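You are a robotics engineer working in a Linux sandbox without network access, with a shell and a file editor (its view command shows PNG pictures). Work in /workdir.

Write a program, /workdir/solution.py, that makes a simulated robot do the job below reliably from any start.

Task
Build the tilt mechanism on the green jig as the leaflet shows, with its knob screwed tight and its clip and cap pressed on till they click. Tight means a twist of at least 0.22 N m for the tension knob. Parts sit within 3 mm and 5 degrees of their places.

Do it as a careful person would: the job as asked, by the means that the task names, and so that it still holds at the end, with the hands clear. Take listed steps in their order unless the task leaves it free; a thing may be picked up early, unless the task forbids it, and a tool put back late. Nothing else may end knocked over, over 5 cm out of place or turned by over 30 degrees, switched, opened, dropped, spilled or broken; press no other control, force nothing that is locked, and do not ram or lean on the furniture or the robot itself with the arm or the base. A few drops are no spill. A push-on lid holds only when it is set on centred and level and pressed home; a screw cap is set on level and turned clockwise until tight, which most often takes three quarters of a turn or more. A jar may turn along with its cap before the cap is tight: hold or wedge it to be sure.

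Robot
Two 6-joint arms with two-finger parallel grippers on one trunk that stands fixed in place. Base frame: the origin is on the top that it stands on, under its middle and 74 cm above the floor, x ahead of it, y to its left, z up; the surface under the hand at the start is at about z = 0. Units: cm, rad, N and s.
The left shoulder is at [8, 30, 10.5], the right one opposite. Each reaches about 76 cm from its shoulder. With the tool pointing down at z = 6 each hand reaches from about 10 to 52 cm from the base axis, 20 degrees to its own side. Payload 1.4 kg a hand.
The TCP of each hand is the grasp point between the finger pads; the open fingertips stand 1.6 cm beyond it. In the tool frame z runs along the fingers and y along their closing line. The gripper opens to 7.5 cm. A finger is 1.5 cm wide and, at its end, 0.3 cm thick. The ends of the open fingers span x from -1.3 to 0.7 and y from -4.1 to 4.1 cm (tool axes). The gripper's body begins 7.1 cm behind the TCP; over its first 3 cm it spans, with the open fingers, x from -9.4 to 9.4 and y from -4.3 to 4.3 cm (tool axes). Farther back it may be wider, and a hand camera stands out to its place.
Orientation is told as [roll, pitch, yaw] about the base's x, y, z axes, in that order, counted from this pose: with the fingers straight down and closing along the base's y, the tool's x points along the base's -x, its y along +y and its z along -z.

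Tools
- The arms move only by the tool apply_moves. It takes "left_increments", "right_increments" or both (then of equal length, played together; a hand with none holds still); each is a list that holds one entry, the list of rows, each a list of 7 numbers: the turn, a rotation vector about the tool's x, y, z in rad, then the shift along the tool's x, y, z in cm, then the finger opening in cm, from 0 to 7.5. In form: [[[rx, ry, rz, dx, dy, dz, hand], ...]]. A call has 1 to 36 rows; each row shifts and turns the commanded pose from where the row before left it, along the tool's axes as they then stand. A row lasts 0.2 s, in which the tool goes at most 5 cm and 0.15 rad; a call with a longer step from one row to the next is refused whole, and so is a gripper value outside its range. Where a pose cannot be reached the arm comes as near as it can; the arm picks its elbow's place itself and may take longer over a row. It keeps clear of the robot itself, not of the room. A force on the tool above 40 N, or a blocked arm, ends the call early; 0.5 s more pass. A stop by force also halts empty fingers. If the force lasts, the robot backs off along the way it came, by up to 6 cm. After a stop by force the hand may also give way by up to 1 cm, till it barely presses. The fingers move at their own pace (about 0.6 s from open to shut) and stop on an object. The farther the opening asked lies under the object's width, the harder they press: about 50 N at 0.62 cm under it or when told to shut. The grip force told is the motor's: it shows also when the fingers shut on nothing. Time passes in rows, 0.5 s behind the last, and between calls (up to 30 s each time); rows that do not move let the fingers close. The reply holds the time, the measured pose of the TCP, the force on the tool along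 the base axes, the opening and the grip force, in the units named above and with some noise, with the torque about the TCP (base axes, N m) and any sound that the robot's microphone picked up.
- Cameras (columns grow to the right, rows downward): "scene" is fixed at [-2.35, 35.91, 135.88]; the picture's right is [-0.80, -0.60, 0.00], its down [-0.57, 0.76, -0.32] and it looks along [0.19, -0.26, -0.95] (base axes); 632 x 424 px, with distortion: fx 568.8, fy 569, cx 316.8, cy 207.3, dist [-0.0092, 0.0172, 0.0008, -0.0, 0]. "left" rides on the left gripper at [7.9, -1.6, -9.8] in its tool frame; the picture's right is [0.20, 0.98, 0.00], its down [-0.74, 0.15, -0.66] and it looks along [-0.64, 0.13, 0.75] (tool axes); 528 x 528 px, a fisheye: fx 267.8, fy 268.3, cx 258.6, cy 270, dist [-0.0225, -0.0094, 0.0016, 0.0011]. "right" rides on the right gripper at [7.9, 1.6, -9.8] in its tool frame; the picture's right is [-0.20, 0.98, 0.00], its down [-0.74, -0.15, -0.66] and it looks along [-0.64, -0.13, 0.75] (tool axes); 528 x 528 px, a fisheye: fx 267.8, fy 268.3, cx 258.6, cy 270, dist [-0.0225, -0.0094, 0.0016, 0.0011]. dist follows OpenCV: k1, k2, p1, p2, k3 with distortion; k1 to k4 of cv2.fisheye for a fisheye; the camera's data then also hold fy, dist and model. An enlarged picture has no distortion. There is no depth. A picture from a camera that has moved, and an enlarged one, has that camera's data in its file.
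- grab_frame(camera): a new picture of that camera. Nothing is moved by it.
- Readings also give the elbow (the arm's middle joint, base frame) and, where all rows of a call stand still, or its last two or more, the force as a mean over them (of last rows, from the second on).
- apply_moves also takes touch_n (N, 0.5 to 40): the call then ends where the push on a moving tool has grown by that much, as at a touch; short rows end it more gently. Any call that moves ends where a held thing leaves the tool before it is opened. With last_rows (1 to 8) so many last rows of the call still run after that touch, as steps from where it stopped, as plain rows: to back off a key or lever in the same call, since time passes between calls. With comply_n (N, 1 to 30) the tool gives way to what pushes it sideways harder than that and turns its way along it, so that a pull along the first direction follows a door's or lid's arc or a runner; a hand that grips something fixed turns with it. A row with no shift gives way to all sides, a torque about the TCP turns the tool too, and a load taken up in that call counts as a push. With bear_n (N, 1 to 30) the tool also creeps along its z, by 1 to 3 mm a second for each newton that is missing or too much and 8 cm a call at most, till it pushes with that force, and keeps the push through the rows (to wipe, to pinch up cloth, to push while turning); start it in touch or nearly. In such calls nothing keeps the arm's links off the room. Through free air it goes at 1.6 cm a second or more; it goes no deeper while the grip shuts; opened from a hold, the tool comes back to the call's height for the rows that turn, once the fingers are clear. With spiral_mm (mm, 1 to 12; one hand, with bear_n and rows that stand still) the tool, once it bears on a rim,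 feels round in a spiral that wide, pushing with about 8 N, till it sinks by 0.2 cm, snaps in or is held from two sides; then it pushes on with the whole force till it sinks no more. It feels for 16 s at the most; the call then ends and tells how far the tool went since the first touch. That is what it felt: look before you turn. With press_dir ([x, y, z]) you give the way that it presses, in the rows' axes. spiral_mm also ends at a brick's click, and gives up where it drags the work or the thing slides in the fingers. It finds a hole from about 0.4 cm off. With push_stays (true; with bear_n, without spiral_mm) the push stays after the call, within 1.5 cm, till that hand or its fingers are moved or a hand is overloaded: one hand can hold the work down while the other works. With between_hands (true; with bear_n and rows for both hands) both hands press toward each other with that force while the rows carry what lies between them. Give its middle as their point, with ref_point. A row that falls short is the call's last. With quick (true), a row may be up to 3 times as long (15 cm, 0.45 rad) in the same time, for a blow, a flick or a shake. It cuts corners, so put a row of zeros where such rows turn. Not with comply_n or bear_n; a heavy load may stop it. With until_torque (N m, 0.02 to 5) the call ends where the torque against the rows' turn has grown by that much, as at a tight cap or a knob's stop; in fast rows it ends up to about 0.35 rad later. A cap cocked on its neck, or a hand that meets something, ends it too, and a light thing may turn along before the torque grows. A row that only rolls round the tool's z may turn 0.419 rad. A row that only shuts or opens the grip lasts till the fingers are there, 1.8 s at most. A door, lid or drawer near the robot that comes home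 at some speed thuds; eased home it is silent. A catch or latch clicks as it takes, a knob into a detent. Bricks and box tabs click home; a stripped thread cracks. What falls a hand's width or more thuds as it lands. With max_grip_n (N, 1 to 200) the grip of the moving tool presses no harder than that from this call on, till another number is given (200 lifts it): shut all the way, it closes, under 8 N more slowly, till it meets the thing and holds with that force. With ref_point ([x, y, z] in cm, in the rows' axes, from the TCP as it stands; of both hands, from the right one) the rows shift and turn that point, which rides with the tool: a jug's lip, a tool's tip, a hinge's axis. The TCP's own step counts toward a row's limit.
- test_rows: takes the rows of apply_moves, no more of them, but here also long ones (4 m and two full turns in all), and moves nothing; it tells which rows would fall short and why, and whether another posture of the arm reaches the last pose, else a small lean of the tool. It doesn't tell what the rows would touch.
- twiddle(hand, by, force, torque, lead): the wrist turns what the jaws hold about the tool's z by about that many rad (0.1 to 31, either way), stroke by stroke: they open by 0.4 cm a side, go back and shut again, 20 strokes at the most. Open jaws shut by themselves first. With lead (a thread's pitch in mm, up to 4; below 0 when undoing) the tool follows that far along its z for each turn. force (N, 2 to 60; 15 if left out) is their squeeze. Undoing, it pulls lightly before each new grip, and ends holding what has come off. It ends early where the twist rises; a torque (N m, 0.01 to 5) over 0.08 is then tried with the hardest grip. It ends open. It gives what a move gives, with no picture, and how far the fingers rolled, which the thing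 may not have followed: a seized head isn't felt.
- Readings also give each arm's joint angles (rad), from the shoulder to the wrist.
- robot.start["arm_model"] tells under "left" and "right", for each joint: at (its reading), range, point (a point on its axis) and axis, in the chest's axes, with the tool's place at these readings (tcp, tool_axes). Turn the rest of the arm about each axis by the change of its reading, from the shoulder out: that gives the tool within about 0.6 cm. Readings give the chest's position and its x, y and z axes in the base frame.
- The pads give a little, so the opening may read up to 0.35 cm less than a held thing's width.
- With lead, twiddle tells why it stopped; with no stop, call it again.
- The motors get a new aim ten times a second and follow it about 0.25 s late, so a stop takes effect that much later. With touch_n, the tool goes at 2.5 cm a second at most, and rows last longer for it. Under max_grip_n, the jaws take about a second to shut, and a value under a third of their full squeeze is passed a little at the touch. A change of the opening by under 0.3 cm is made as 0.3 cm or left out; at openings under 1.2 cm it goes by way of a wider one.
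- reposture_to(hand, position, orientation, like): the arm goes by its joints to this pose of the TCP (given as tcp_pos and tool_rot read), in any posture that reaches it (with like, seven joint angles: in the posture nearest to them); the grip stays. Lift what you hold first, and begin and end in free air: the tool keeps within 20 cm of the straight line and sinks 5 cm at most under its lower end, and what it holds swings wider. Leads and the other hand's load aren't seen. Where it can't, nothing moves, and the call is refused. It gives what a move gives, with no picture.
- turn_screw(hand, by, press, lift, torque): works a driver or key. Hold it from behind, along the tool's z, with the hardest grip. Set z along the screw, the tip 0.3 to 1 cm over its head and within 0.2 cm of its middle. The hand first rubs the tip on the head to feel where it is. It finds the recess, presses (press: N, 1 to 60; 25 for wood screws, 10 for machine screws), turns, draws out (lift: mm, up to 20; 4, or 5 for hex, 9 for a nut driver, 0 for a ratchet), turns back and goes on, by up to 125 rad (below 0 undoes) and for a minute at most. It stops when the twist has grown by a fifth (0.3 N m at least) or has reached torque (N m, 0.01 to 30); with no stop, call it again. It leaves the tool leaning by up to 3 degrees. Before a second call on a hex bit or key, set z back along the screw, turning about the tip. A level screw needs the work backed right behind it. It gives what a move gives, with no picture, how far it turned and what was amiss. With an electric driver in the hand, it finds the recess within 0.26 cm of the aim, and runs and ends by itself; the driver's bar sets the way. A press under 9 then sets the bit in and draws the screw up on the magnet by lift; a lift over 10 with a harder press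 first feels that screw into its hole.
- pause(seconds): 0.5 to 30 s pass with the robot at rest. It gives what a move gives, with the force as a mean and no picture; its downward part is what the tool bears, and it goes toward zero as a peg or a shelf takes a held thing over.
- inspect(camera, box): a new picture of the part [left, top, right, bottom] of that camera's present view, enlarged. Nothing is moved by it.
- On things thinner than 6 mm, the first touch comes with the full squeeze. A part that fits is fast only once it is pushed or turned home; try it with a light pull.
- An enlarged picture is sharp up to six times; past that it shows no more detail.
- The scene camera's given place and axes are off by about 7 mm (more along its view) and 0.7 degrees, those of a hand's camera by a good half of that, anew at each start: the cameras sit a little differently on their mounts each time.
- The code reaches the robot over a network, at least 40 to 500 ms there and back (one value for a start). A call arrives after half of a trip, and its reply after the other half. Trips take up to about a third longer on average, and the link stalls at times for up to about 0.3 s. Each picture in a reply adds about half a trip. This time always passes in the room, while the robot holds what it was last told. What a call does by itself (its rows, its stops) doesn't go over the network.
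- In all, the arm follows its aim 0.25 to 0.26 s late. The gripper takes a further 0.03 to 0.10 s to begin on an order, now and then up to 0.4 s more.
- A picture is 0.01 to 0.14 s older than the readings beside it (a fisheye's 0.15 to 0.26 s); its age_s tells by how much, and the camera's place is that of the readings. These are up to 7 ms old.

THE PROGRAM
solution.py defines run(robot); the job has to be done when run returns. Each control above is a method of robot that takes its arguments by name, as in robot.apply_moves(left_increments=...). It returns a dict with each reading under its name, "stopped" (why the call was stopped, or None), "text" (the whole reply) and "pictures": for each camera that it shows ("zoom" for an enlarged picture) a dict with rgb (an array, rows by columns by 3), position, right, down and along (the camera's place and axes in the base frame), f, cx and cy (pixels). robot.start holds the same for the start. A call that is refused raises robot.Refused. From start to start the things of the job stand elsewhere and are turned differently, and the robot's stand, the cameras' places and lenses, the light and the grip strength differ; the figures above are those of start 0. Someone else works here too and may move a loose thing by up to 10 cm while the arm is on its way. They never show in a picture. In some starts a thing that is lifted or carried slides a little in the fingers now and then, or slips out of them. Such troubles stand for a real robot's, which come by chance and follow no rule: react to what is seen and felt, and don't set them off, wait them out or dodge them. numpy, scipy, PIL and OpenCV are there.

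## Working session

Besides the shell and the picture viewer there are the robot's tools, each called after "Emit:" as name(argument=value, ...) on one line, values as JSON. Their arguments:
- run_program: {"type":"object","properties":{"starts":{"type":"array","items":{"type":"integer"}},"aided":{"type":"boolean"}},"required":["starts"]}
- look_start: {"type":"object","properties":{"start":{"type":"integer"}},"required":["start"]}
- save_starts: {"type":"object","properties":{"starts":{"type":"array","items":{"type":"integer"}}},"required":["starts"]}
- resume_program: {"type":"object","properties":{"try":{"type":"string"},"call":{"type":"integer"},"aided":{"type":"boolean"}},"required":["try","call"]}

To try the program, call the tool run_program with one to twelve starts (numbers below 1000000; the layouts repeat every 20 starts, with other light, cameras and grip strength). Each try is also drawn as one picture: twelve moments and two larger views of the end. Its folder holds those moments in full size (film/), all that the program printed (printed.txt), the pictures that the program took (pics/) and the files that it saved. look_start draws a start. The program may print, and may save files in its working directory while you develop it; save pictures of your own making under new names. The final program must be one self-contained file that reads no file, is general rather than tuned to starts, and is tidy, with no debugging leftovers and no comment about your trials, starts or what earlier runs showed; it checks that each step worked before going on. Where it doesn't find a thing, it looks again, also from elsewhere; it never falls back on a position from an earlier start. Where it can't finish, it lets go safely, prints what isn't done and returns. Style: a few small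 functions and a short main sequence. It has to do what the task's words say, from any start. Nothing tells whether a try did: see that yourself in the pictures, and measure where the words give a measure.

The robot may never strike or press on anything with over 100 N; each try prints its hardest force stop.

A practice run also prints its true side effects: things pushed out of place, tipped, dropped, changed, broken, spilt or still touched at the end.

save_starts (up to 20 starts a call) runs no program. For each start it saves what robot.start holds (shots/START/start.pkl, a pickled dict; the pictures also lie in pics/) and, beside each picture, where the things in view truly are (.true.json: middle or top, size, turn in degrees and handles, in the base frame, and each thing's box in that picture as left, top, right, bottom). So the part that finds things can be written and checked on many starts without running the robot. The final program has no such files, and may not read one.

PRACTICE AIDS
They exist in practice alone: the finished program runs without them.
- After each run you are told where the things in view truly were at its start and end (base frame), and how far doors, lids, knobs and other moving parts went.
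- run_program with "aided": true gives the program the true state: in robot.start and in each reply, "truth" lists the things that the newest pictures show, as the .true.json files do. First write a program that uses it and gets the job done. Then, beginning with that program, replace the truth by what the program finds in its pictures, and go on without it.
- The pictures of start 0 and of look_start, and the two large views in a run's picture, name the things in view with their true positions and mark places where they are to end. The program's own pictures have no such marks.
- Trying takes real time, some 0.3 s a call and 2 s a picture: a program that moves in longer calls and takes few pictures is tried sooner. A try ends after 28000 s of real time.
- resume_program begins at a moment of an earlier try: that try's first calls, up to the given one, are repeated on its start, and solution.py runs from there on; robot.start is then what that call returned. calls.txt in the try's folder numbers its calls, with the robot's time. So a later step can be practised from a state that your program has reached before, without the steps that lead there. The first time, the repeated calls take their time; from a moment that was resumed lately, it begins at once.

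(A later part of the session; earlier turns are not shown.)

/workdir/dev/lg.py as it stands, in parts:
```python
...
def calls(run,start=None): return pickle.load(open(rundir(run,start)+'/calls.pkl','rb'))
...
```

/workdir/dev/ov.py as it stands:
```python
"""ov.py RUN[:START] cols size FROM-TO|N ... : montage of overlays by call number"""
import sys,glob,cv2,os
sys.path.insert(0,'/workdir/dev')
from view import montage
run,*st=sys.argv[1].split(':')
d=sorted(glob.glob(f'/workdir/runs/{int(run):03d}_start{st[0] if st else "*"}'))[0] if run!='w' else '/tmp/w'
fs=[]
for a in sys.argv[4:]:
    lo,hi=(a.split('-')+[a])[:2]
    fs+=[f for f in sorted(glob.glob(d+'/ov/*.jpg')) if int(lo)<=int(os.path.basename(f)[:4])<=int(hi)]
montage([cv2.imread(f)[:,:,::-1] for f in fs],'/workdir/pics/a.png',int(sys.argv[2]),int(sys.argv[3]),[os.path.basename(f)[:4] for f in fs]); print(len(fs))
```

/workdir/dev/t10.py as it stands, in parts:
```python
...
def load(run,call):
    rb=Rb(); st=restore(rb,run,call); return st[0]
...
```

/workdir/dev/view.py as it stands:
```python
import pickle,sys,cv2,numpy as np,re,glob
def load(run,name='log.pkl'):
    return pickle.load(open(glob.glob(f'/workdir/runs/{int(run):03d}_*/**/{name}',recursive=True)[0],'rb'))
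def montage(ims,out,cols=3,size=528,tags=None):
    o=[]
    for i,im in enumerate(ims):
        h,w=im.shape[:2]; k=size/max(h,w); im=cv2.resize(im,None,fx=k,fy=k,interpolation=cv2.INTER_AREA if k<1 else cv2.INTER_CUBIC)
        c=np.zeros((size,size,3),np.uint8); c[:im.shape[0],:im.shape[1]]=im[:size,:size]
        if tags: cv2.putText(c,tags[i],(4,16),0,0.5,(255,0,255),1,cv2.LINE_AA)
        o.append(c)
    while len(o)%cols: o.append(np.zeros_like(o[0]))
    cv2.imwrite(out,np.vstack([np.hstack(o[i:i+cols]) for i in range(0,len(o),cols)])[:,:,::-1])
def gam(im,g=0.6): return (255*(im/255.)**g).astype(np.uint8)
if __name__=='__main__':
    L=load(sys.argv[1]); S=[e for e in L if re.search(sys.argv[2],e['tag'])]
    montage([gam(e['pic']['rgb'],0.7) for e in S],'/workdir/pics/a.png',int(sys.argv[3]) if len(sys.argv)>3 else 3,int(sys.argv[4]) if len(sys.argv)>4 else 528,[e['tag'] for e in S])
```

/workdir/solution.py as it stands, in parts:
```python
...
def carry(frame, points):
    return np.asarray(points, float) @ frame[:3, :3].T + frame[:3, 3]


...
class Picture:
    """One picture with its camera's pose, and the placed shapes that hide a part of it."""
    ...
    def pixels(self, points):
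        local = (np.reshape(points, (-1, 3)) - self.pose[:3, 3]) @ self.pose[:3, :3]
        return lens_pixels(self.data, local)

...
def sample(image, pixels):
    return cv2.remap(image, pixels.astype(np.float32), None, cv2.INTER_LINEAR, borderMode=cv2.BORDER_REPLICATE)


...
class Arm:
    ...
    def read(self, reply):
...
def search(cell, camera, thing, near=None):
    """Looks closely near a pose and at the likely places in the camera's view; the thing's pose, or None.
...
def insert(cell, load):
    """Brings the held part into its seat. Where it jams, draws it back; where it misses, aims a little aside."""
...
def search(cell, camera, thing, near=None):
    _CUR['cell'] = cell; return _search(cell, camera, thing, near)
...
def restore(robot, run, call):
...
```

```bash
cd /workdir/runs; F='TROUBLE\|plan \|>>\| fallen\|hover\| grip \|PRACT\|FED\|CONFIRM\|THUMB\|NO PLAN\|HUNCH\|SITS\|PECK\|CHECKP'; awk '1;/CHECKPOINT rocker housing$/{exit}' 037_start250/notes.txt | grep "$F\|examine height" | cut -c1-150 | awk '{n[$2]++} NR<70'
```

```text
  22 examine height lever scene 0.68 159.74 [2.38 46.42 0.03] 166.54 
  23 examine height lever scene 0.24 30.30 [25.09 44.25 0.00] 2.41 
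  99 CHECKPOINT rubber stop
 104 plan rubber stop 0.22 left 2.20 2.00 0.79 0.15 [0.00 7.40 1.30] [0.00 0.00 0.00] goal tilt 0.00 True
 108 hover [0.17 -0.11 -0.00 -0.16 0.26 -0.02]
 118 grip 1.96 14.30 [-0.90 0.10 0.40] [0.25 0.00 2.04]
 121 CHECKPOINT rubber stop held
 122 PECK rubber stop [0.00 0.00 0.00]
 143 FED rubber stop -0.00 False [-0.27 -0.19 0.11 0.05 -0.00 -0.00] 
 148 CONFIRM rubber stop 1.00 [-0.09 -0.31 -0.00 0.13 0.05 0.08] 
 148 CHECKPOINT height lever
 153 plan height lever 4.33 left 2.20 2.00 -0.23 0.25 [-22.00 -12.00 0.00] [0.00 0.00 0.00] goal tilt 0.00 False
 157 examine height lever left 0.24 45.32 [15.44 41.09 0.15] -14.65 
 162 examine height lever scene 0.29 41.70 [23.64 43.94 -0.00] -43.50 
 163 examine height lever scene 0.21 30.67 [-39.43 -41.84 -0.00] -98.59 
 164 examine height lever scene 0.18 39.72 [17.08 53.10 0.00] -3.71 
 165 examine height lever scene 0.14 30.80 [-37.84 -31.63 0.00] -92.17 
 171 examine height lever left 0.27 34.79 [16.18 49.05 0.21] -65.37 
 172 examine height lever left 0.19 26.18 [0.15 48.76 0.06] -107.11 
 177 examine height lever left 0.28 38.58 [23.74 44.89 -0.01] -40.11 
 178 examine height lever left 0.19 42.74 [16.63 53.28 0.10] -4.34 
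 179 examine height lever left 0.51 116.04 [14.03 9.88 0.07] 88.25 
 184 examine height lever left 0.16 32.24 [19.54 55.53 0.19] 16.27 
 185 examine height lever left 0.33 54.60 [20.16 44.81 0.18] -87.68 
 190 examine height lever left 0.30 61.95 [16.43 51.44 0.10] 130.64 
 191 examine height lever left 0.28 58.99 [17.51 54.09 0.07] 4.12 
 200 examine height lever left 0.48 28.56 [-39.36 -42.45 0.01] -99.21 
 201 examine height lever left 0.14 28.09 [-39.41 -19.72 -0.00] 99.18 
 202 examine height lever left 0.09 17.71 [-31.21 -26.30 0.13] 50.24 
 203 examine height lever left 0.06 10.79 [-48.07 -37.91 0.00] -142.34 
 209 examine height lever right 0.27 37.63 [10.05 -65.12 -0.08] 0.00 
 222 examine height lever right 0.45 63.65 [24.01 44.82 0.05] -37.27 
 231 examine height lever right 0.09 16.79 [-37.72 14.27 -0.00] -68.81 
 232 examine height lever right 0.18 28.40 [-40.53 3.11 0.02] -105.32 
 233 examine height lever right 0.09 17.42 [-31.08 9.55 0.14] -49.19 
 234 examine height lever right 0.11 11.50 [-37.69 14.30 0.00] -133.48 
 234 HUNCH height lever [-39.36 -42.45 0.01]
 234 NO PLAN height lever [-39.36 -42.45 0.01] 0
 238 examine height lever scene 0.30 39.95 [24.27 44.64 0.00] -39.29 
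 239 examine height lever scene 0.20 28.60 [-39.42 -41.84 -0.00] -98.53 
 240 examine height lever scene 0.16 35.07 [6.75 54.33 0.01] 179.10 
 241 examine height lever scene 0.14 31.01 [-37.81 -29.97 0.00] -91.15 
 246 examine height lever left 0.11 16.50 [2.59 55.35 -0.06] 114.64 
 251 examine height lever left 0.26 34.71 [23.90 45.11 0.01] -39.28 
 252 examine height lever left 0.15 33.71 [14.97 54.02 0.01] 2.10 
 257 examine height lever left 0.15 31.74 [19.39 55.42 0.20] 16.06 
 258 examine height lever left 0.34 55.74 [20.33 44.99 0.14] -87.88 
 263 examine height lever left 0.32 65.82 [16.60 51.62 0.02] 132.04 
 264 examine height lever left 0.23 51.33 [5.71 53.18 0.07] -170.95 
 273 examine height lever left 0.48 28.00 [-39.43 -42.55 0.02] -99.31 
 274 examine height lever left 0.12 20.30 [-37.92 -30.25 0.00] -73.36 
 275 examine height lever left 0.08 16.16 [-31.23 -26.43 0.14] 50.27 
 276 examine height lever left 0.43 24.40 [-6.54 -46.67 -0.04] 47.11 
 282 examine height lever right 0.27 38.48 [0.65 -65.15 -0.04] 179.71 
 299 examine height lever right 0.32 46.58 [16.52 52.09 0.03] 53.37 
 304 examine height lever right 0.45 30.79 [-39.17 25.57 0.04] 98.92 
 305 examine height lever right 0.17 31.28 [-39.51 2.86 -0.01] -100.40 
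 306 examine height lever right 0.09 18.40 [-31.11 9.53 0.11] -48.94 
 306 HUNCH height lever [-39.43 -42.55 0.02]
 306 NO PLAN height lever [-39.43 -42.55 0.02] 0
 310 examine height lever scene 0.28 37.39 [24.28 44.66 0.00] -39.17 
 311 examine height lever scene 0.21 31.03 [-39.45 -41.83 0.00] -98.72 
 312 examine height lever scene 0.18 40.58 [16.97 53.11 0.01] -3.98 
 313 examine height lever scene 0.12 28.26 [-37.82 -30.14 0.00] -91.92 
 322 examine height lever left 0.27 36.05 [23.92 45.17 0.02] -38.35 
 323 examine height lever left 0.18 40.86 [4.28 54.49 0.04] 173.96 
 328 examine height lever left 0.16 33.67 [19.48 55.50 0.22] 16.05 
 329 examine height lever left 0.32 53.77 [19.93 55.98 0.16] 92.36 
 334 examine height lever left 0.32 61.69 [16.72 51.58 0.04] 130.60 
```

```bash
cd /workdir/runs; F='TROUBLE\|plan \|>>\| fallen\|hover\| grip \|PRACT\|FED\|CONFIRM\|THUMB\|NO PLAN\|HUNCH\|SITS\|PECK\|CHECKP'; awk '1;/CHECKPOINT rocker housing$/{exit}' 037_start250/notes.txt | grep "$F" | cut -c1-150 | tail -n +15; sed -n '/ 153 plan/,/ 170 /p' 037_start250/notes.txt | head -20 | cut -c1-140; cd /workdir; python3 dev/ov.py 037:250 3 420 157-165
```

```text
 377 HUNCH height lever [-39.39 -42.54 0.03]
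 377 NO PLAN height lever [-39.39 -42.54 0.03] 0
 449 HUNCH height lever [-39.41 -42.64 0.02]
 449 NO PLAN height lever [-39.41 -42.64 0.02] 0
 524 HUNCH height lever [-39.32 -42.64 0.02]
 524 NO PLAN height lever [-39.32 -42.64 0.02] 0
 524 TROUBLE the height lever lies where no hand gets at it
 528 fallen height lever scene 0.30 84.12 0  est tilt 0.07
 530 fallen height lever scene 0.25 70.50 0  est tilt 0.03
 531 fallen height lever scene 0.28 65.75 0  est tilt 0.07
 532 fallen height lever scene 0.19 47.91 0  est tilt 0.01
 537 fallen height lever left 0.87 26.00 0  est tilt 0.06
 538 fallen height lever left 0.75 9.00 0  est tilt 0.01
 543 fallen height lever left 0.23 46.42 2  est tilt 0.37
 544 fallen height lever left 0.60 138.61 0  est tilt 0.09
 549 fallen height lever left 0.24 52.11 0  est tilt 0.05
 550 fallen height lever left 0.41 60.07 2  est tilt 12.02
 555 fallen height lever left 0.25 46.97 2  est tilt 0.10
 556 fallen height lever left 0.63 147.10 0  est tilt 0.07
 565 fallen height lever left 0.00 0 0  est tilt 1.77
 566 fallen height lever left 0.15 28.69 2  est tilt 27.15
 567 fallen height lever left 0.17 38.95 0  est tilt 3.21
 568 fallen height lever left 0.12 14.11 0  est tilt 0.00
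 574 fallen height lever right 0.08 13.45 0  est tilt 0.02
 595 fallen height lever right 0.00 0 0  est tilt 0.46
 596 fallen height lever right 0.30 32.89 0  est tilt 0.01
 597 fallen height lever right 0.15 31.41 2  est tilt 4.97
 597 HUNCH height lever [-0.85 50.21 0.00]
 599 plan height lever 4.12 left 2.20 2.00 0.72 0.15 [-22.00 -12.00 0.00] [0.00 0.00 0.00] goal tilt 0.00 False
 604 fallen height lever left 0.33 52.44 0  est tilt 0.02
 606 fallen height lever left 0.31 59.43 0  est tilt 0.01
 610 fallen height lever scene 0.30 82.28 0  est tilt 0.07
 612 fallen height lever scene 0.25 69.58 0  est tilt 0.01
 613 fallen height lever scene 0.29 77.72 0  est tilt 0.02
 614 fallen height lever scene 0.18 46.08 0  est tilt 0.01
 620 fallen height lever left 0.46 51.00 0  est tilt 0.00
 625 fallen height lever left 0.27 45.69 2  est tilt 24.62
 626 fallen height lever left 0.54 122.43 0  est tilt 0.06
 631 fallen height lever left 0.24 52.93 0  est tilt 0.02
 632 fallen height lever left 0.27 35.23 2  est tilt 16.87
 637 fallen height lever left 0.36 60.80 2  est tilt 12.46
 638 fallen height lever left 0.37 81.42 0  est tilt 0.01
 647 fallen height lever left 0.00 0 0  est tilt 0.38
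 648 fallen height lever left 0.15 27.91 2  est tilt 26.96
 649 fallen height lever left 0.10 23.02 2  est tilt 0.25
 650 fallen height lever left 0.19 20.52 0  est tilt 0.02
 656 fallen height lever right 0.06 11.43 0  est tilt 0.01
 669 fallen height lever right 0.33 52.41 0  est tilt 0.02
 674 fallen height lever right 0.33 42.29 0  est tilt 0.02
 679 fallen height lever right 0.00 0 2  est tilt 2.13
 680 fallen height lever right 0.28 37.68 0  est tilt 0.01
 681 fallen height lever right 0.13 28.09 2  est tilt 1.08
 681 HUNCH height lever [3.99 56.40 0.04]
 683 plan height lever 4.62 left 2.20 2.00 -0.35 0.55 [-10.00 24.00 0.00] [0.00 0.00 0.00] goal tilt 0.00 False
 688 fallen height lever left 0.53 116.69 0  est tilt 0.07
 688 hover [-0.03 0.05 -2.10 -0.65 0.44 -0.51]
 705 grip 2.12 57.80 [-1.70 1.20 6.70] [0.40 -0.00 2.07]
 721 plan height lever 1.54 left 2.20 2.00 -1.57 0.15 [0.08 4.07 1.30] [0.00 0.00 0.00] goal tilt 0.00 True
 729 hover [0.12 -0.01 0.63 0.04 0.12 0.23]
 742 grip 2.13 58.10 [1.90 0.20 0.20] [0.24 0.00 2.12]
 746 CHECKPOINT height lever held
 747 PECK height lever [0.00 0.00 0.00]
 773 FED height lever -0.17 False [-0.08 0.07 -0.12 -0.07 -0.05 -0.17] 
 778 CONFIRM height lever 0.76 [-0.43 2.14 -0.11 -0.17 -0.12 -0.06] 
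 778 CHECKPOINT rocker housing
 153 plan height lever 4.33 left 2.20 2.00 -0.23 0.25 [-22.00 -12.00 0.00] [0.00 0.00 0.00] goal tilt 0.00 False
 157 examine height lever left 0.24 45.32 [15.44 41.09 0.15] -14.65 
 161 guess height lever 0.27 [23.11 44.30 0.00]
 162 examine height lever scene 0.29 41.70 [23.64 43.94 -0.00] -43.50 
 162 guess height lever 0.20 [-40.81 -41.61 0.00]
 163 examine height lever scene 0.21 30.67 [-39.43 -41.84 -0.00] -98.59 
 163 guess height lever 0.20 [3.78 51.99 0.00]
 164 examine height lever scene 0.18 39.72 [17.08 53.10 0.00] -3.71 
 164 guess height lever 0.17 [-37.91 -19.58 0.00]
 165 examine height lever scene 0.14 30.80 [-37.84 -31.63 0.00] -92.17 
 170 guess height lever 0.11 [10.29 47.33 0.00]
5
```

View /workdir/pics/a.png

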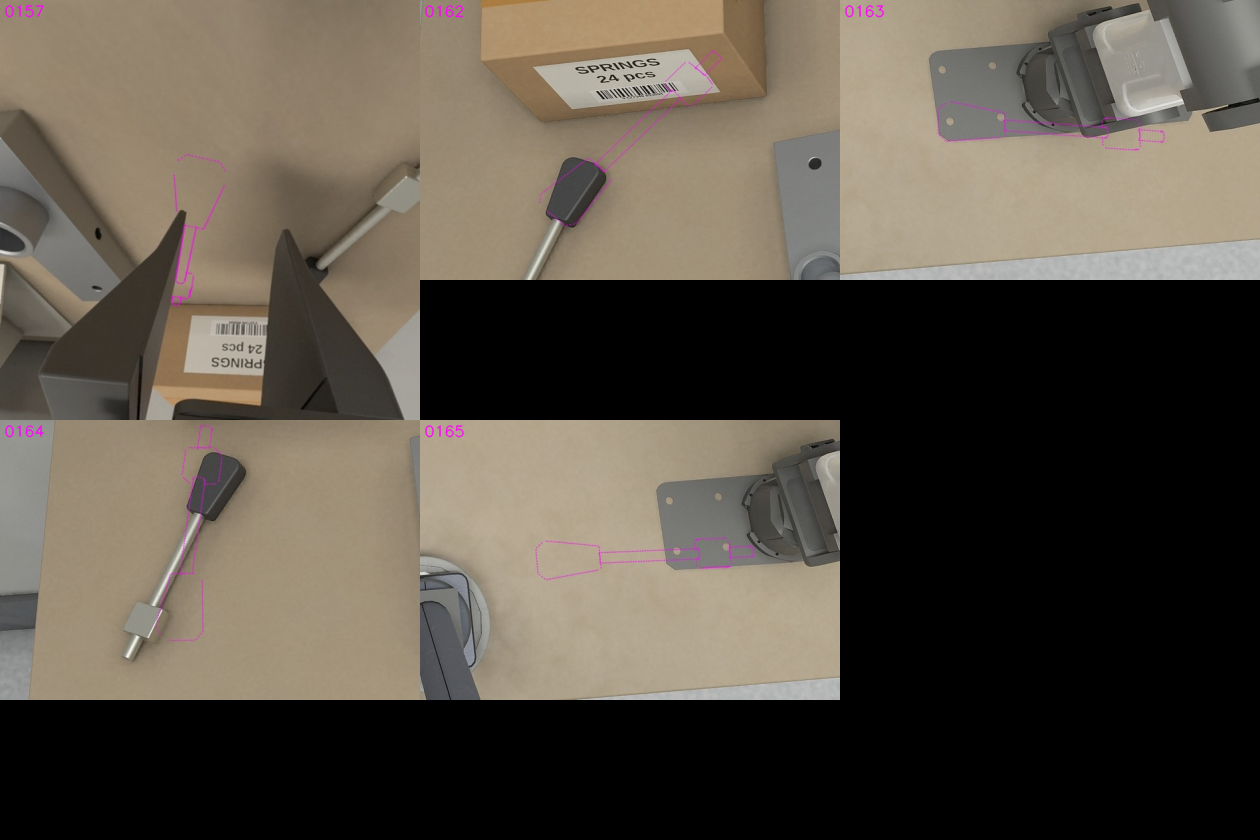

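```bash
cd /workdir; cat > dev/wide.py <<'EOF'
import sys,glob,pickle,re,os; sys.path.insert(0,'/workdir')
import solution; from solution import *
class Rb: pass
ims=[]
for s in (240,243,249,250):
    d=glob.glob(f'/workdir/runs/037_start{s}')[0]; notes=open(d+'/notes.txt').read(); c=re.search(r'(\d+) CHECKPOINT',notes)
    del solution._LOG[:]
    cell,=restore(Rb(),os.path.basename(d),int(c[1])); start,L=pickle.load(open(d+'/calls.pkl','rb'))
    z=L[6][2]['pictures']['scene']; pic=Picture(dict(z,rgb=cv2.imdecode(z['rgb'],1)),cell.scene.pose)
    G=np.dstack([*np.mgrid[0:300,0:600]/3+np.array([-15,-100])[:,None,None],np.zeros((300,600))])
    im=sample(pic.data['rgb'],pic.pixels(carry(cell.base,G)).reshape(300,600,2))
    for y in (-70,-60,60,70): im[:,(y+100)*3]=(255,0,0)
    im[(74+15)*3]=(255,0,0); im[30]=(255,0,0)
    ims.append(im[::-1,::-1])
cv2.imwrite('/workdir/pics/a.png',np.vstack([np.hstack(ims[:2]),np.hstack(ims[2:])])[...,::-1])
EOF
python3 dev/wide.py
```

```text
Traceback (most recent call last):
  File "/workdir/dev/wide.py", line 9, in <module>
    z=L[6][2]['pictures']['scene']; pic=Picture(dict(z,rgb=cv2.imdecode(z['rgb'],1)),cell.scene.pose)
      ~~~~~~~~~~~~~~~~~~~^^^^^^^^^
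KeyError: 'scene'
```

View /workdir/pics/a.png

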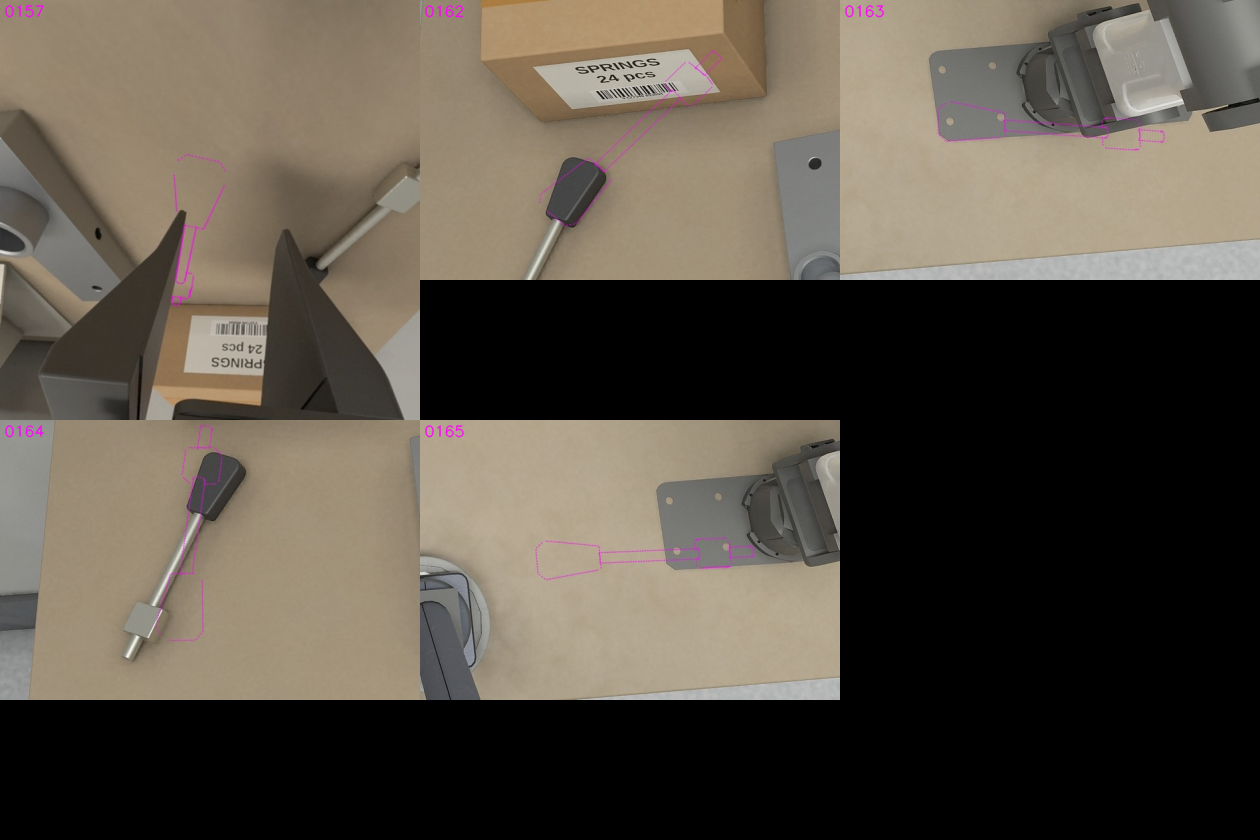

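```bash
cd /workdir; sed -i "s/z=L\[6\]\[2\]\['pictures'\]\['scene'\]/z=next(r for n,k,r in L if n=='grab_frame')['pictures']['scene']/" dev/wide.py; python3 dev/wide.py && echo ok
```

```text
ok
```

View /workdir/pics/a.png

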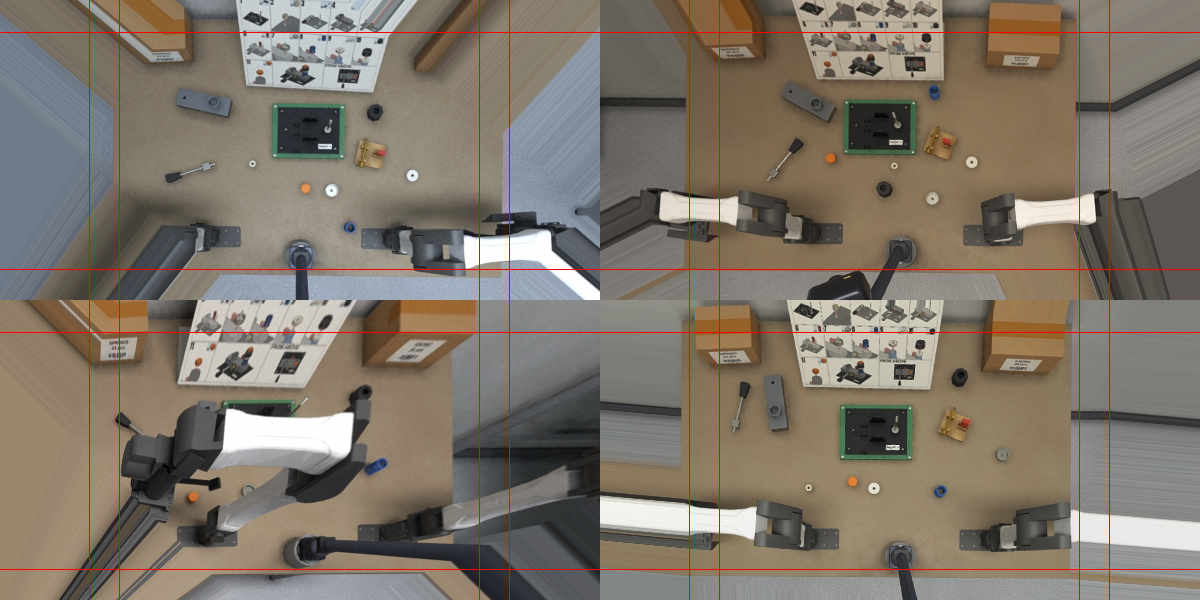

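```bash
cd /workdir; head -24 runs/037_start249/notes.txt | cut -c1-170; python3 - <<'EOF'
import pickle,cv2,numpy as np
s,L=pickle.load(open('/workdir/runs/037_start249/calls.pkl','rb'))
print(s['pictures']['scene']['position'],s['left_tcp_pos'])
for i,(n,k,r) in enumerate(L[:8]): print(i+1,n,r.get('left_tcp_pos'),r.get('left_elbow'),r.get('right_tcp_pos'))
z=next(r for n,k,r in L if n=='grab_frame')['pictures']['scene']
cv2.imwrite('/workdir/pics/a.png',np.hstack([s['pictures']['scene']['rgb'],cv2.imdecode(z['rgb'],1)])[...,::-1])
EOF
```

```text
   4 guess green jig 0.20 [41.33 14.33 0.00]
   5 examine green jig scene 0.40 223.32 [41.39 14.20 -0.19] 0.46 
   5 guess green jig 0.11 [58.00 14.33 0.00]
   6 examine green jig scene 0.20 108.42 [58.07 14.27 -0.37] 0.12 
  10 guess green jig 0.19 [41.67 14.00 0.00]
  11 examine green jig scene 0.34 185.22 [41.58 14.04 -0.33] 0.48 
  11 guess green jig 0.12 [22.00 12.00 0.00]
  12 examine green jig scene 0.16 70.59 [21.99 13.12 -0.21] -89.73 
  16 guess green jig 0.33 [41.33 14.00 0.00]
  17 examine green jig scene 0.47 260.64 [41.61 14.01 -0.40] 0.45 
  21 guess green jig 0.33 [41.33 14.00 0.00]
  22 examine green jig scene 0.60 331.17 [41.59 14.03 -0.37] 0.49 
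  23 scene jig 0.61 [0.34 0.24 -0.00 -0.02 0.01 -0.34]
  24 leaflet 0.63 [23.89 5.72 0.27]
  27 guess knob cap 0.71 [-22.73 22.16 0.00]
  28 examine knob cap scene 0.89 113.00 [-23.02 22.22 -0.01] -0.49 
  30 guess rocker housing 0.65 [-7.63 19.18 0.00]
  31 examine rocker housing scene 0.87 363.98 [4.91 17.85 0.07] -5.17 
  32 guess tension knob 0.53 [2.13 44.95 0.00]
  33 examine tension knob scene 0.22 44.74 [1.34 45.10 -0.01] 14.78 
  33 guess tension knob 0.53 [11.46 5.20 0.00]
  34 examine tension knob scene 0.21 42.81 [13.03 5.32 0.01] 11.39 
  35 guess height lever 0.51 [-3.92 35.69 0.00]
  36 examine height lever scene 0.55 127.79 [-4.33 35.52 0.01] -127.28 
[-20.19  69.26  79.9 ] [39.9, 29.72, 12.24]
1 apply_moves [7.84, 52.0, 17.08] [5.7, 27.01, 36.4] [39.75, -29.73, 13.12]
2 apply_moves [7.82, 51.99, 17.08] [5.7, 27.01, 36.4] [8.07, -52.0, 17.09]
3 pause [7.82, 51.99, 17.08] [5.7, 27.01, 36.4] [8.1, -52.0, 17.09]
4 grab_frame None None None
5 inspect None None None
6 inspect None None None
7 test_rows None None None
8 apply_moves [18.67, 46.96, 17.76] [3.71, 26.99, 36.29] [8.1, -52.0, 17.09]
```

View /workdir/pics/a.png

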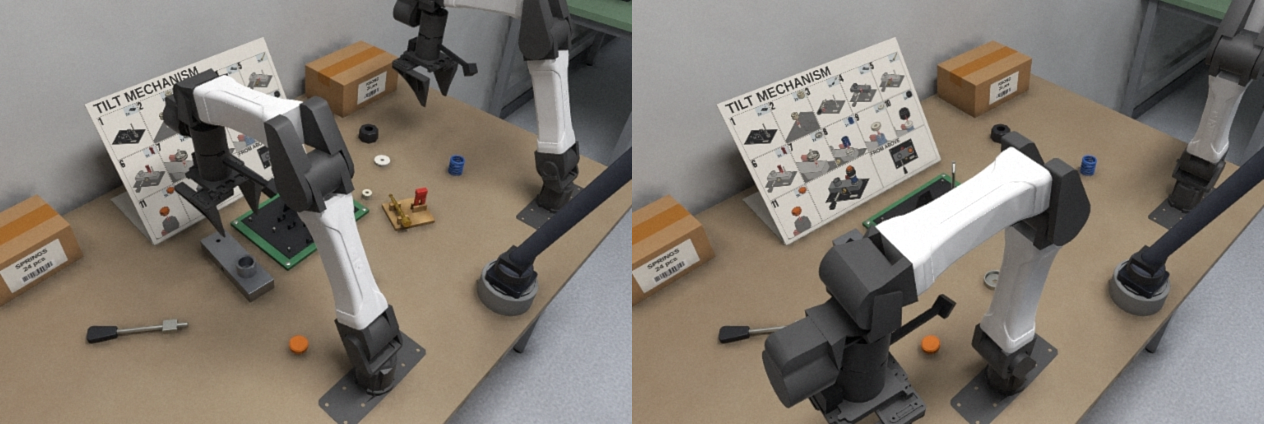

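```bash
cd /workdir; for d in runs/03[0-7]_start*; do n=$(grep -c 'examine green jig' $d/notes.txt); [ $n -gt 1 ] && echo $d $n $(grep 'scene jig' $d/notes.txt | cut -c1-20); done; ls -d runs/03[0-7]_start* | wc -l; grep "examine pin clip scene\|examine pivot pin\|guess pin clip" runs/037_start256/notes.txt | cut -c1-120;  python3 dev/ov.py 037:256 3 420 568-591
```

```text
runs/037_start249 6 23 scene jig 0.61
63
   8 guess pin clip 0.31 [2.88 -20.16 1.00]
   9 examine pin clip scene 0.45 70.82 [2.91 -20.21 1.00] -9.22 
  13 examine pivot pin scene 0.81 133.75 [-0.43 -17.15 2.59] -16.10 
 110 examine pivot pin scene 0.82 134.92 [-0.43 -17.16 2.59] -16.12 
 169 examine pivot pin left 0.80 150.49 [-0.46 -17.11 2.54] -16.43 
 170 examine pivot pin left 0.26 48.44 [7.18 -19.01 2.53] 177.67 
 180 examine pivot pin left 0.83 161.64 [-0.46 -17.17 2.51] -16.64 
 479 examine pivot pin left 0.80 148.72 [-0.42 -17.22 2.73] -16.07 
 569 guess pin clip 0.50 [4.84 -23.52 1.00]
5
```

View /workdir/pics/a.png

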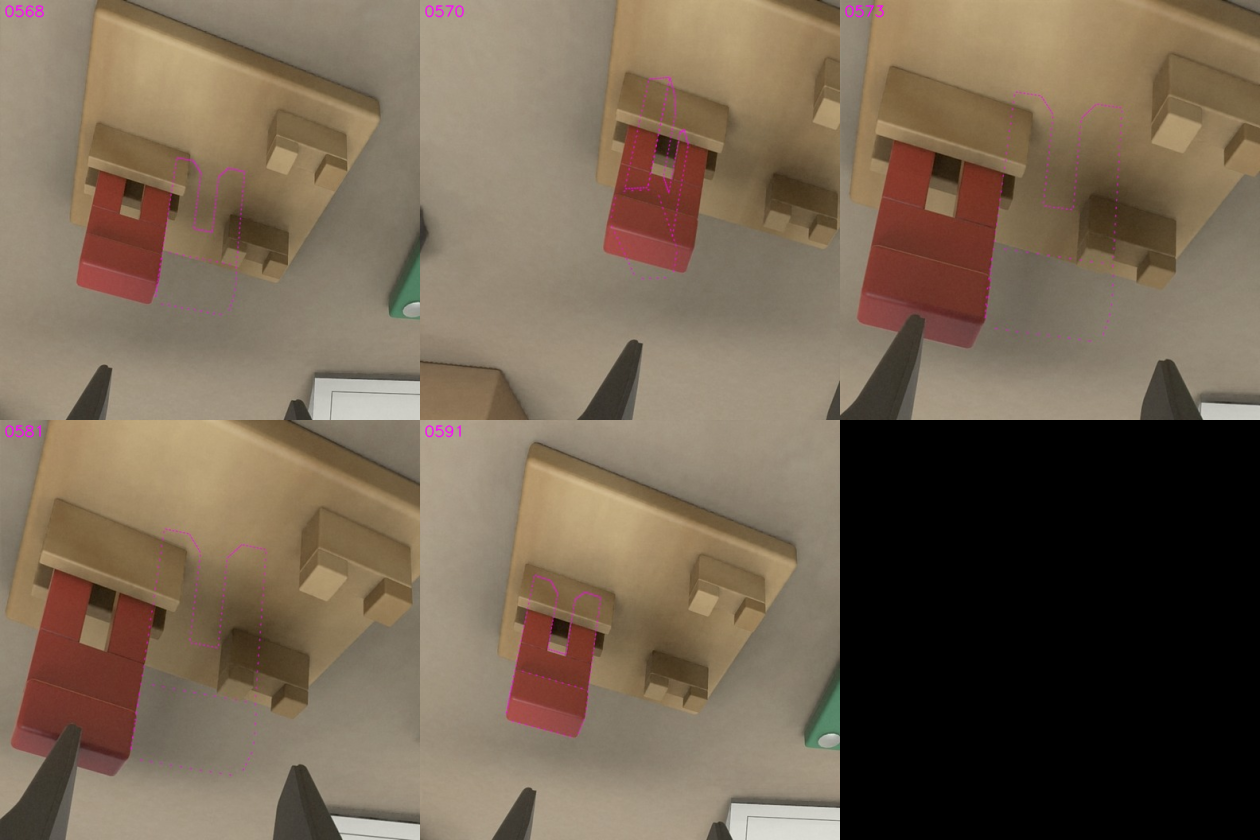

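```bash
cd /workdir; python3 - <<'EOF'
import glob,re,collections,numpy as np
S=collections.defaultdict(list)
for f in glob.glob('runs/03[0-7]_start*/notes.txt'):
    L=[l for l in open(f).read().split('\n') if '>>' not in l]
    for i,l in enumerate(L):
        m=re.match(r' *\d+ sight (\D+) (\d\.\d+)',l)
        if m and not 'CONFIRM' in L[i+1]:
            if m[1]=='pin clip' and '037' not in f: continue
            S[m[1]].append((float(m[2]),'T' if 'TROUBLE' in L[i+1] else ''))
for k,v in S.items(): print(k,len(v),[f'{a}{b}' for a,b in sorted(v)[:12]])
EOF
sed -n '/ 395 grip/,/ 457 FED/p' runs/037_start251/notes.txt | cut -c1-170 | grep -v "jig " | head -50
```

```text
rubber stop 139 ['0.14T', '0.84', '0.85', '0.86', '0.87', '0.87', '0.89', '0.89', '0.89', '0.89', '0.89', '0.9']
knob cap 133 ['0.0T', '0.63', '0.73T', '0.75', '0.81', '0.84', '0.84', '0.85', '0.86', '0.86', '0.86', '0.87']
height lever 207 ['0.07T', '0.1T', '0.15T', '0.16T', '0.42', '0.43', '0.44', '0.44', '0.46', '0.47', '0.47', '0.47']
rocker housing 260 ['0.21T', '0.3', '0.35T', '0.39', '0.53', '0.54', '0.61', '0.62T', '0.67', '0.69', '0.7', '0.7T']
pivot pin 130 ['0.68', '0.69', '0.7', '0.72', '0.74', '0.75', '0.76', '0.77', '0.77', '0.78', '0.78', '0.79']
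pin clip 24 ['0.27T', '0.32', '0.78', '0.8', '0.8', '0.81', '0.82', '0.84', '0.84', '0.84', '0.85', '0.86']
spring cup 107 ['0.04T', '0.8', '0.8', '0.81', '0.81', '0.82', '0.82', '0.82', '0.82', '0.82', '0.82', '0.83']
tension spring 110 ['0.26', '0.32', '0.33', '0.34', '0.37', '0.38', '0.39', '0.4', '0.41', '0.42', '0.42', '0.42']
thrust disc 106 ['0.53', '0.58', '0.79', '0.8', '0.8', '0.82', '0.83', '0.83', '0.84', '0.84', '0.84', '0.84']
tension knob 98 ['0.67', '0.68', '0.69', '0.69', '0.7', '0.7', '0.7', '0.7', '0.7', '0.71', '0.71', '0.71']
 395 grip 1.10 58.60 [2.10 -5.20 1.20] [2.16 -0.00 5.75]
 398    refit 0.49 33.35 [0.15 0.16 -0.38 -0.01 -0.03 -0.01] slid 0.66 45.19 [-0.24 -9.12 1.22 -0.94 0.07 0.37] TAKEN
 398 CHECKPOINT pin clip held
 399 PECK pin clip [0.00 0.00 0.00]
 403    refit 0.82 108.33 [-0.20 -0.22 0.35 -0.01 0.03 -0.00] slid 0.85 115.62 [-0.43 -2.29 0.65 -0.16 0.06 0.05] 
 403 align miss [-0.39 0.13 0.39 0.07 0.07 -0.46] 
 407    refit 0.83 110.02 [-0.17 0.32 0.38 0.04 0.03 -0.01] slid 0.83 113.75 [-0.60 -3.06 0.84 -0.26 0.08 0.11] 
 407 align miss [-0.87 0.38 0.24 -0.06 0.10 -0.21] 
 407    push 4.90 lag 0.10 off [0.87 -0.38 -0.24 0.12 0.03 4.90] [-4.90 2.70 -2.80] 1.10
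 408    push 4.47 lag -0.14 off [0.63 0.27 -0.06 -0.11 0.14 4.47] [7.70 -3.60 3.10] 1.10
 409    push 4.34 lag -0.07 off [0.12 -0.20 0.11 0.07 0.08 4.34] [-7.10 3.00 -2.60] 1.10
 410    push 4.12 lag -0.08 off [0.12 -0.09 0.07 0.06 0.09 4.12] [3.70 -1.20 1.90] 1.10
 411    push 3.85 lag -0.15 off [0.23 0.01 0.03 0.03 0.07 3.85] [6.90 -3.90 3.30] 1.10
 412    push 3.32 lag -0.18 off [0.23 0.01 0.03 0.02 0.04 3.32] [6.00 -3.10 1.90] 1.10
 413    push 2.98 lag -0.02 off [-0.05 -0.25 0.01 0.13 -0.03 2.98] [7.80 -3.70 5.80] 1.10
 414    push 2.88 lag 0.38 off [-0.28 -0.47 -0.02 0.11 -0.06 2.88] [4.20 -2.60 10.50] 1.10
 415    push 2.83 lag 0.50 off [-0.46 -0.52 0.11 0.14 -0.06 2.83] [4.10 -2.40 11.20] 1.10
 416    push 2.86 lag 0.53 off [-0.80 -0.46 0.09 0.14 -0.17 2.86] [4.90 -2.70 10.80] 1.10
 417    push 2.86 lag 0.53 off [-0.75 -0.35 0.06 0.11 -0.23 2.86] [3.80 -1.10 11.30] 1.10
 418    push 2.83 lag 0.50 off [-0.98 -0.62 0.15 0.15 -0.23 2.83] [-4.70 2.20 4.80] 1.10
 419    push 2.84 lag 0.51 off [-1.26 -0.34 -0.06 0.08 -0.36 2.84] [3.90 -0.70 9.30] 1.10
 420    push 2.82 lag 0.49 off [-1.03 -0.57 0.14 0.14 -0.34 2.82] [4.90 -2.30 12.20] 1.10
 421    push 2.82 lag 0.49 off [-0.98 -0.73 0.02 0.18 -0.40 2.82] [-5.40 1.60 4.50] 1.10
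 422 PECK pin clip [0.00 0.00 0.00]
 426    refit 0.82 106.99 [-0.40 0.07 0.83 0.02 0.07 -0.01] slid 0.84 110.69 [-0.19 2.60 0.79 0.20 0.05 0.09] 
 426 align miss [0.71 0.65 0.32 -0.01 0.11 -0.28] 
 431    refit 0.77 102.93 [-0.38 0.30 0.82 0.03 0.07 -0.02] slid 0.84 112.95 [-0.77 -1.89 1.36 -0.18 0.11 0.14] 
 431 align miss [-0.23 -0.26 0.26 0.03 0.00 -0.00] 
 431    push 4.70 lag 0.06 off [0.23 0.26 -0.26 -0.04 0.06 4.70] [1.70 -2.10 0.90] 1.10
 432    push 4.40 lag -0.04 off [0.45 0.52 -0.12 -0.07 0.18 4.40] [8.80 -4.10 3.00] 1.10
 433    push 4.15 lag -0.09 off [0.23 0.14 -0.05 0.05 0.09 4.15] [8.80 -4.10 3.50] 1.10
 434    push 3.87 lag -0.16 off [0.22 0.14 0.07 -0.02 0.13 3.87] [6.20 -3.90 2.60] 1.10
 435    push 3.43 lag -0.11 off [0.22 0.03 0.05 -0.03 0.05 3.43] [5.00 -1.50 2.10] 1.10
 436    push 2.99 lag -0.05 off [0.23 -0.08 0.15 0.06 0.12 2.99] [6.50 -2.70 5.00] 1.10
 437    push 2.88 lag 0.33 off [-0.06 -0.67 0.07 0.04 0.14 2.88] [5.60 -2.80 10.00] 1.10
 438    push 2.60 lag 0.26 off [0.23 -0.51 0.12 -0.07 0.26 2.59] [-0.40 -0.20 1.60] 1.10
 439    push 2.10 lag 0.06 off [0.46 -0.35 0.12 -0.05 0.35 2.09] [1.20 -0.40 1.30] 1.10
 440    push 1.60 lag 0.05 off [0.86 -0.24 0.20 -0.09 0.49 1.59] [0.20 0.50 3.00] 1.10
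 440    press 0.00 2.10 lag 0.05 off [0.00 0.00 0.00 0.00 0.00 0.00] [0.20 0.50 3.00] 1.10
 441    press 0.19 2.10 lag 0.16 off [0.06 0.11 0.02 -0.00 -0.01 -0.19] [0.70 -0.10 2.50] 1.10
 442    press 0.67 2.10 lag -0.02 off [0.34 0.11 0.08 -0.00 0.12 -0.67] [4.10 -1.20 2.60] 1.10
 443    press 0.98 2.10 lag -0.05 off [0.46 0.16 0.06 -0.01 0.16 -0.98] [3.50 -1.00 2.80] 1.10
 444    press 1.27 2.10 lag -0.04 off [0.69 0.11 0.08 -0.03 0.24 -1.27] [5.30 -1.30 2.40] 1.10
 445    press 1.49 2.10 lag 0.04 off [0.75 0.11 0.19 0.01 0.26 -1.49] [2.60 -0.20 3.70] 1.10
 446    press 1.56 2.10 lag 0.27 off [0.69 -0.00 0.11 -0.06 0.24 -1.56] [-5.10 4.80 3.70] 1.10
 447    press 1.61 2.10 lag 0.51 off [0.86 -0.00 0.00 -0.07 0.20 -1.61] [1.20 2.80 10.90] 1.10
 448    press 1.66 2.10 lag 0.75 off [0.98 -0.22 0.07 -0.10 0.22 -1.66] [1.90 1.30 16.10] 1.10
 449    press 1.71 2.10 lag 1.00 off [0.86 -0.39 0.01 -0.12 0.24 -1.71] [1.40 3.10 17.90] 1.10
 450    press 1.79 2.10 lag 1.22 off [0.86 -0.28 0.21 -0.15 0.20 -1.79] [-4.60 5.70 20.50] 1.10
 451    press 1.85 2.10 lag 1.46 off [1.20 -0.23 0.30 -0.15 0.19 -1.85] [-4.10 5.70 24.90] 1.10
```

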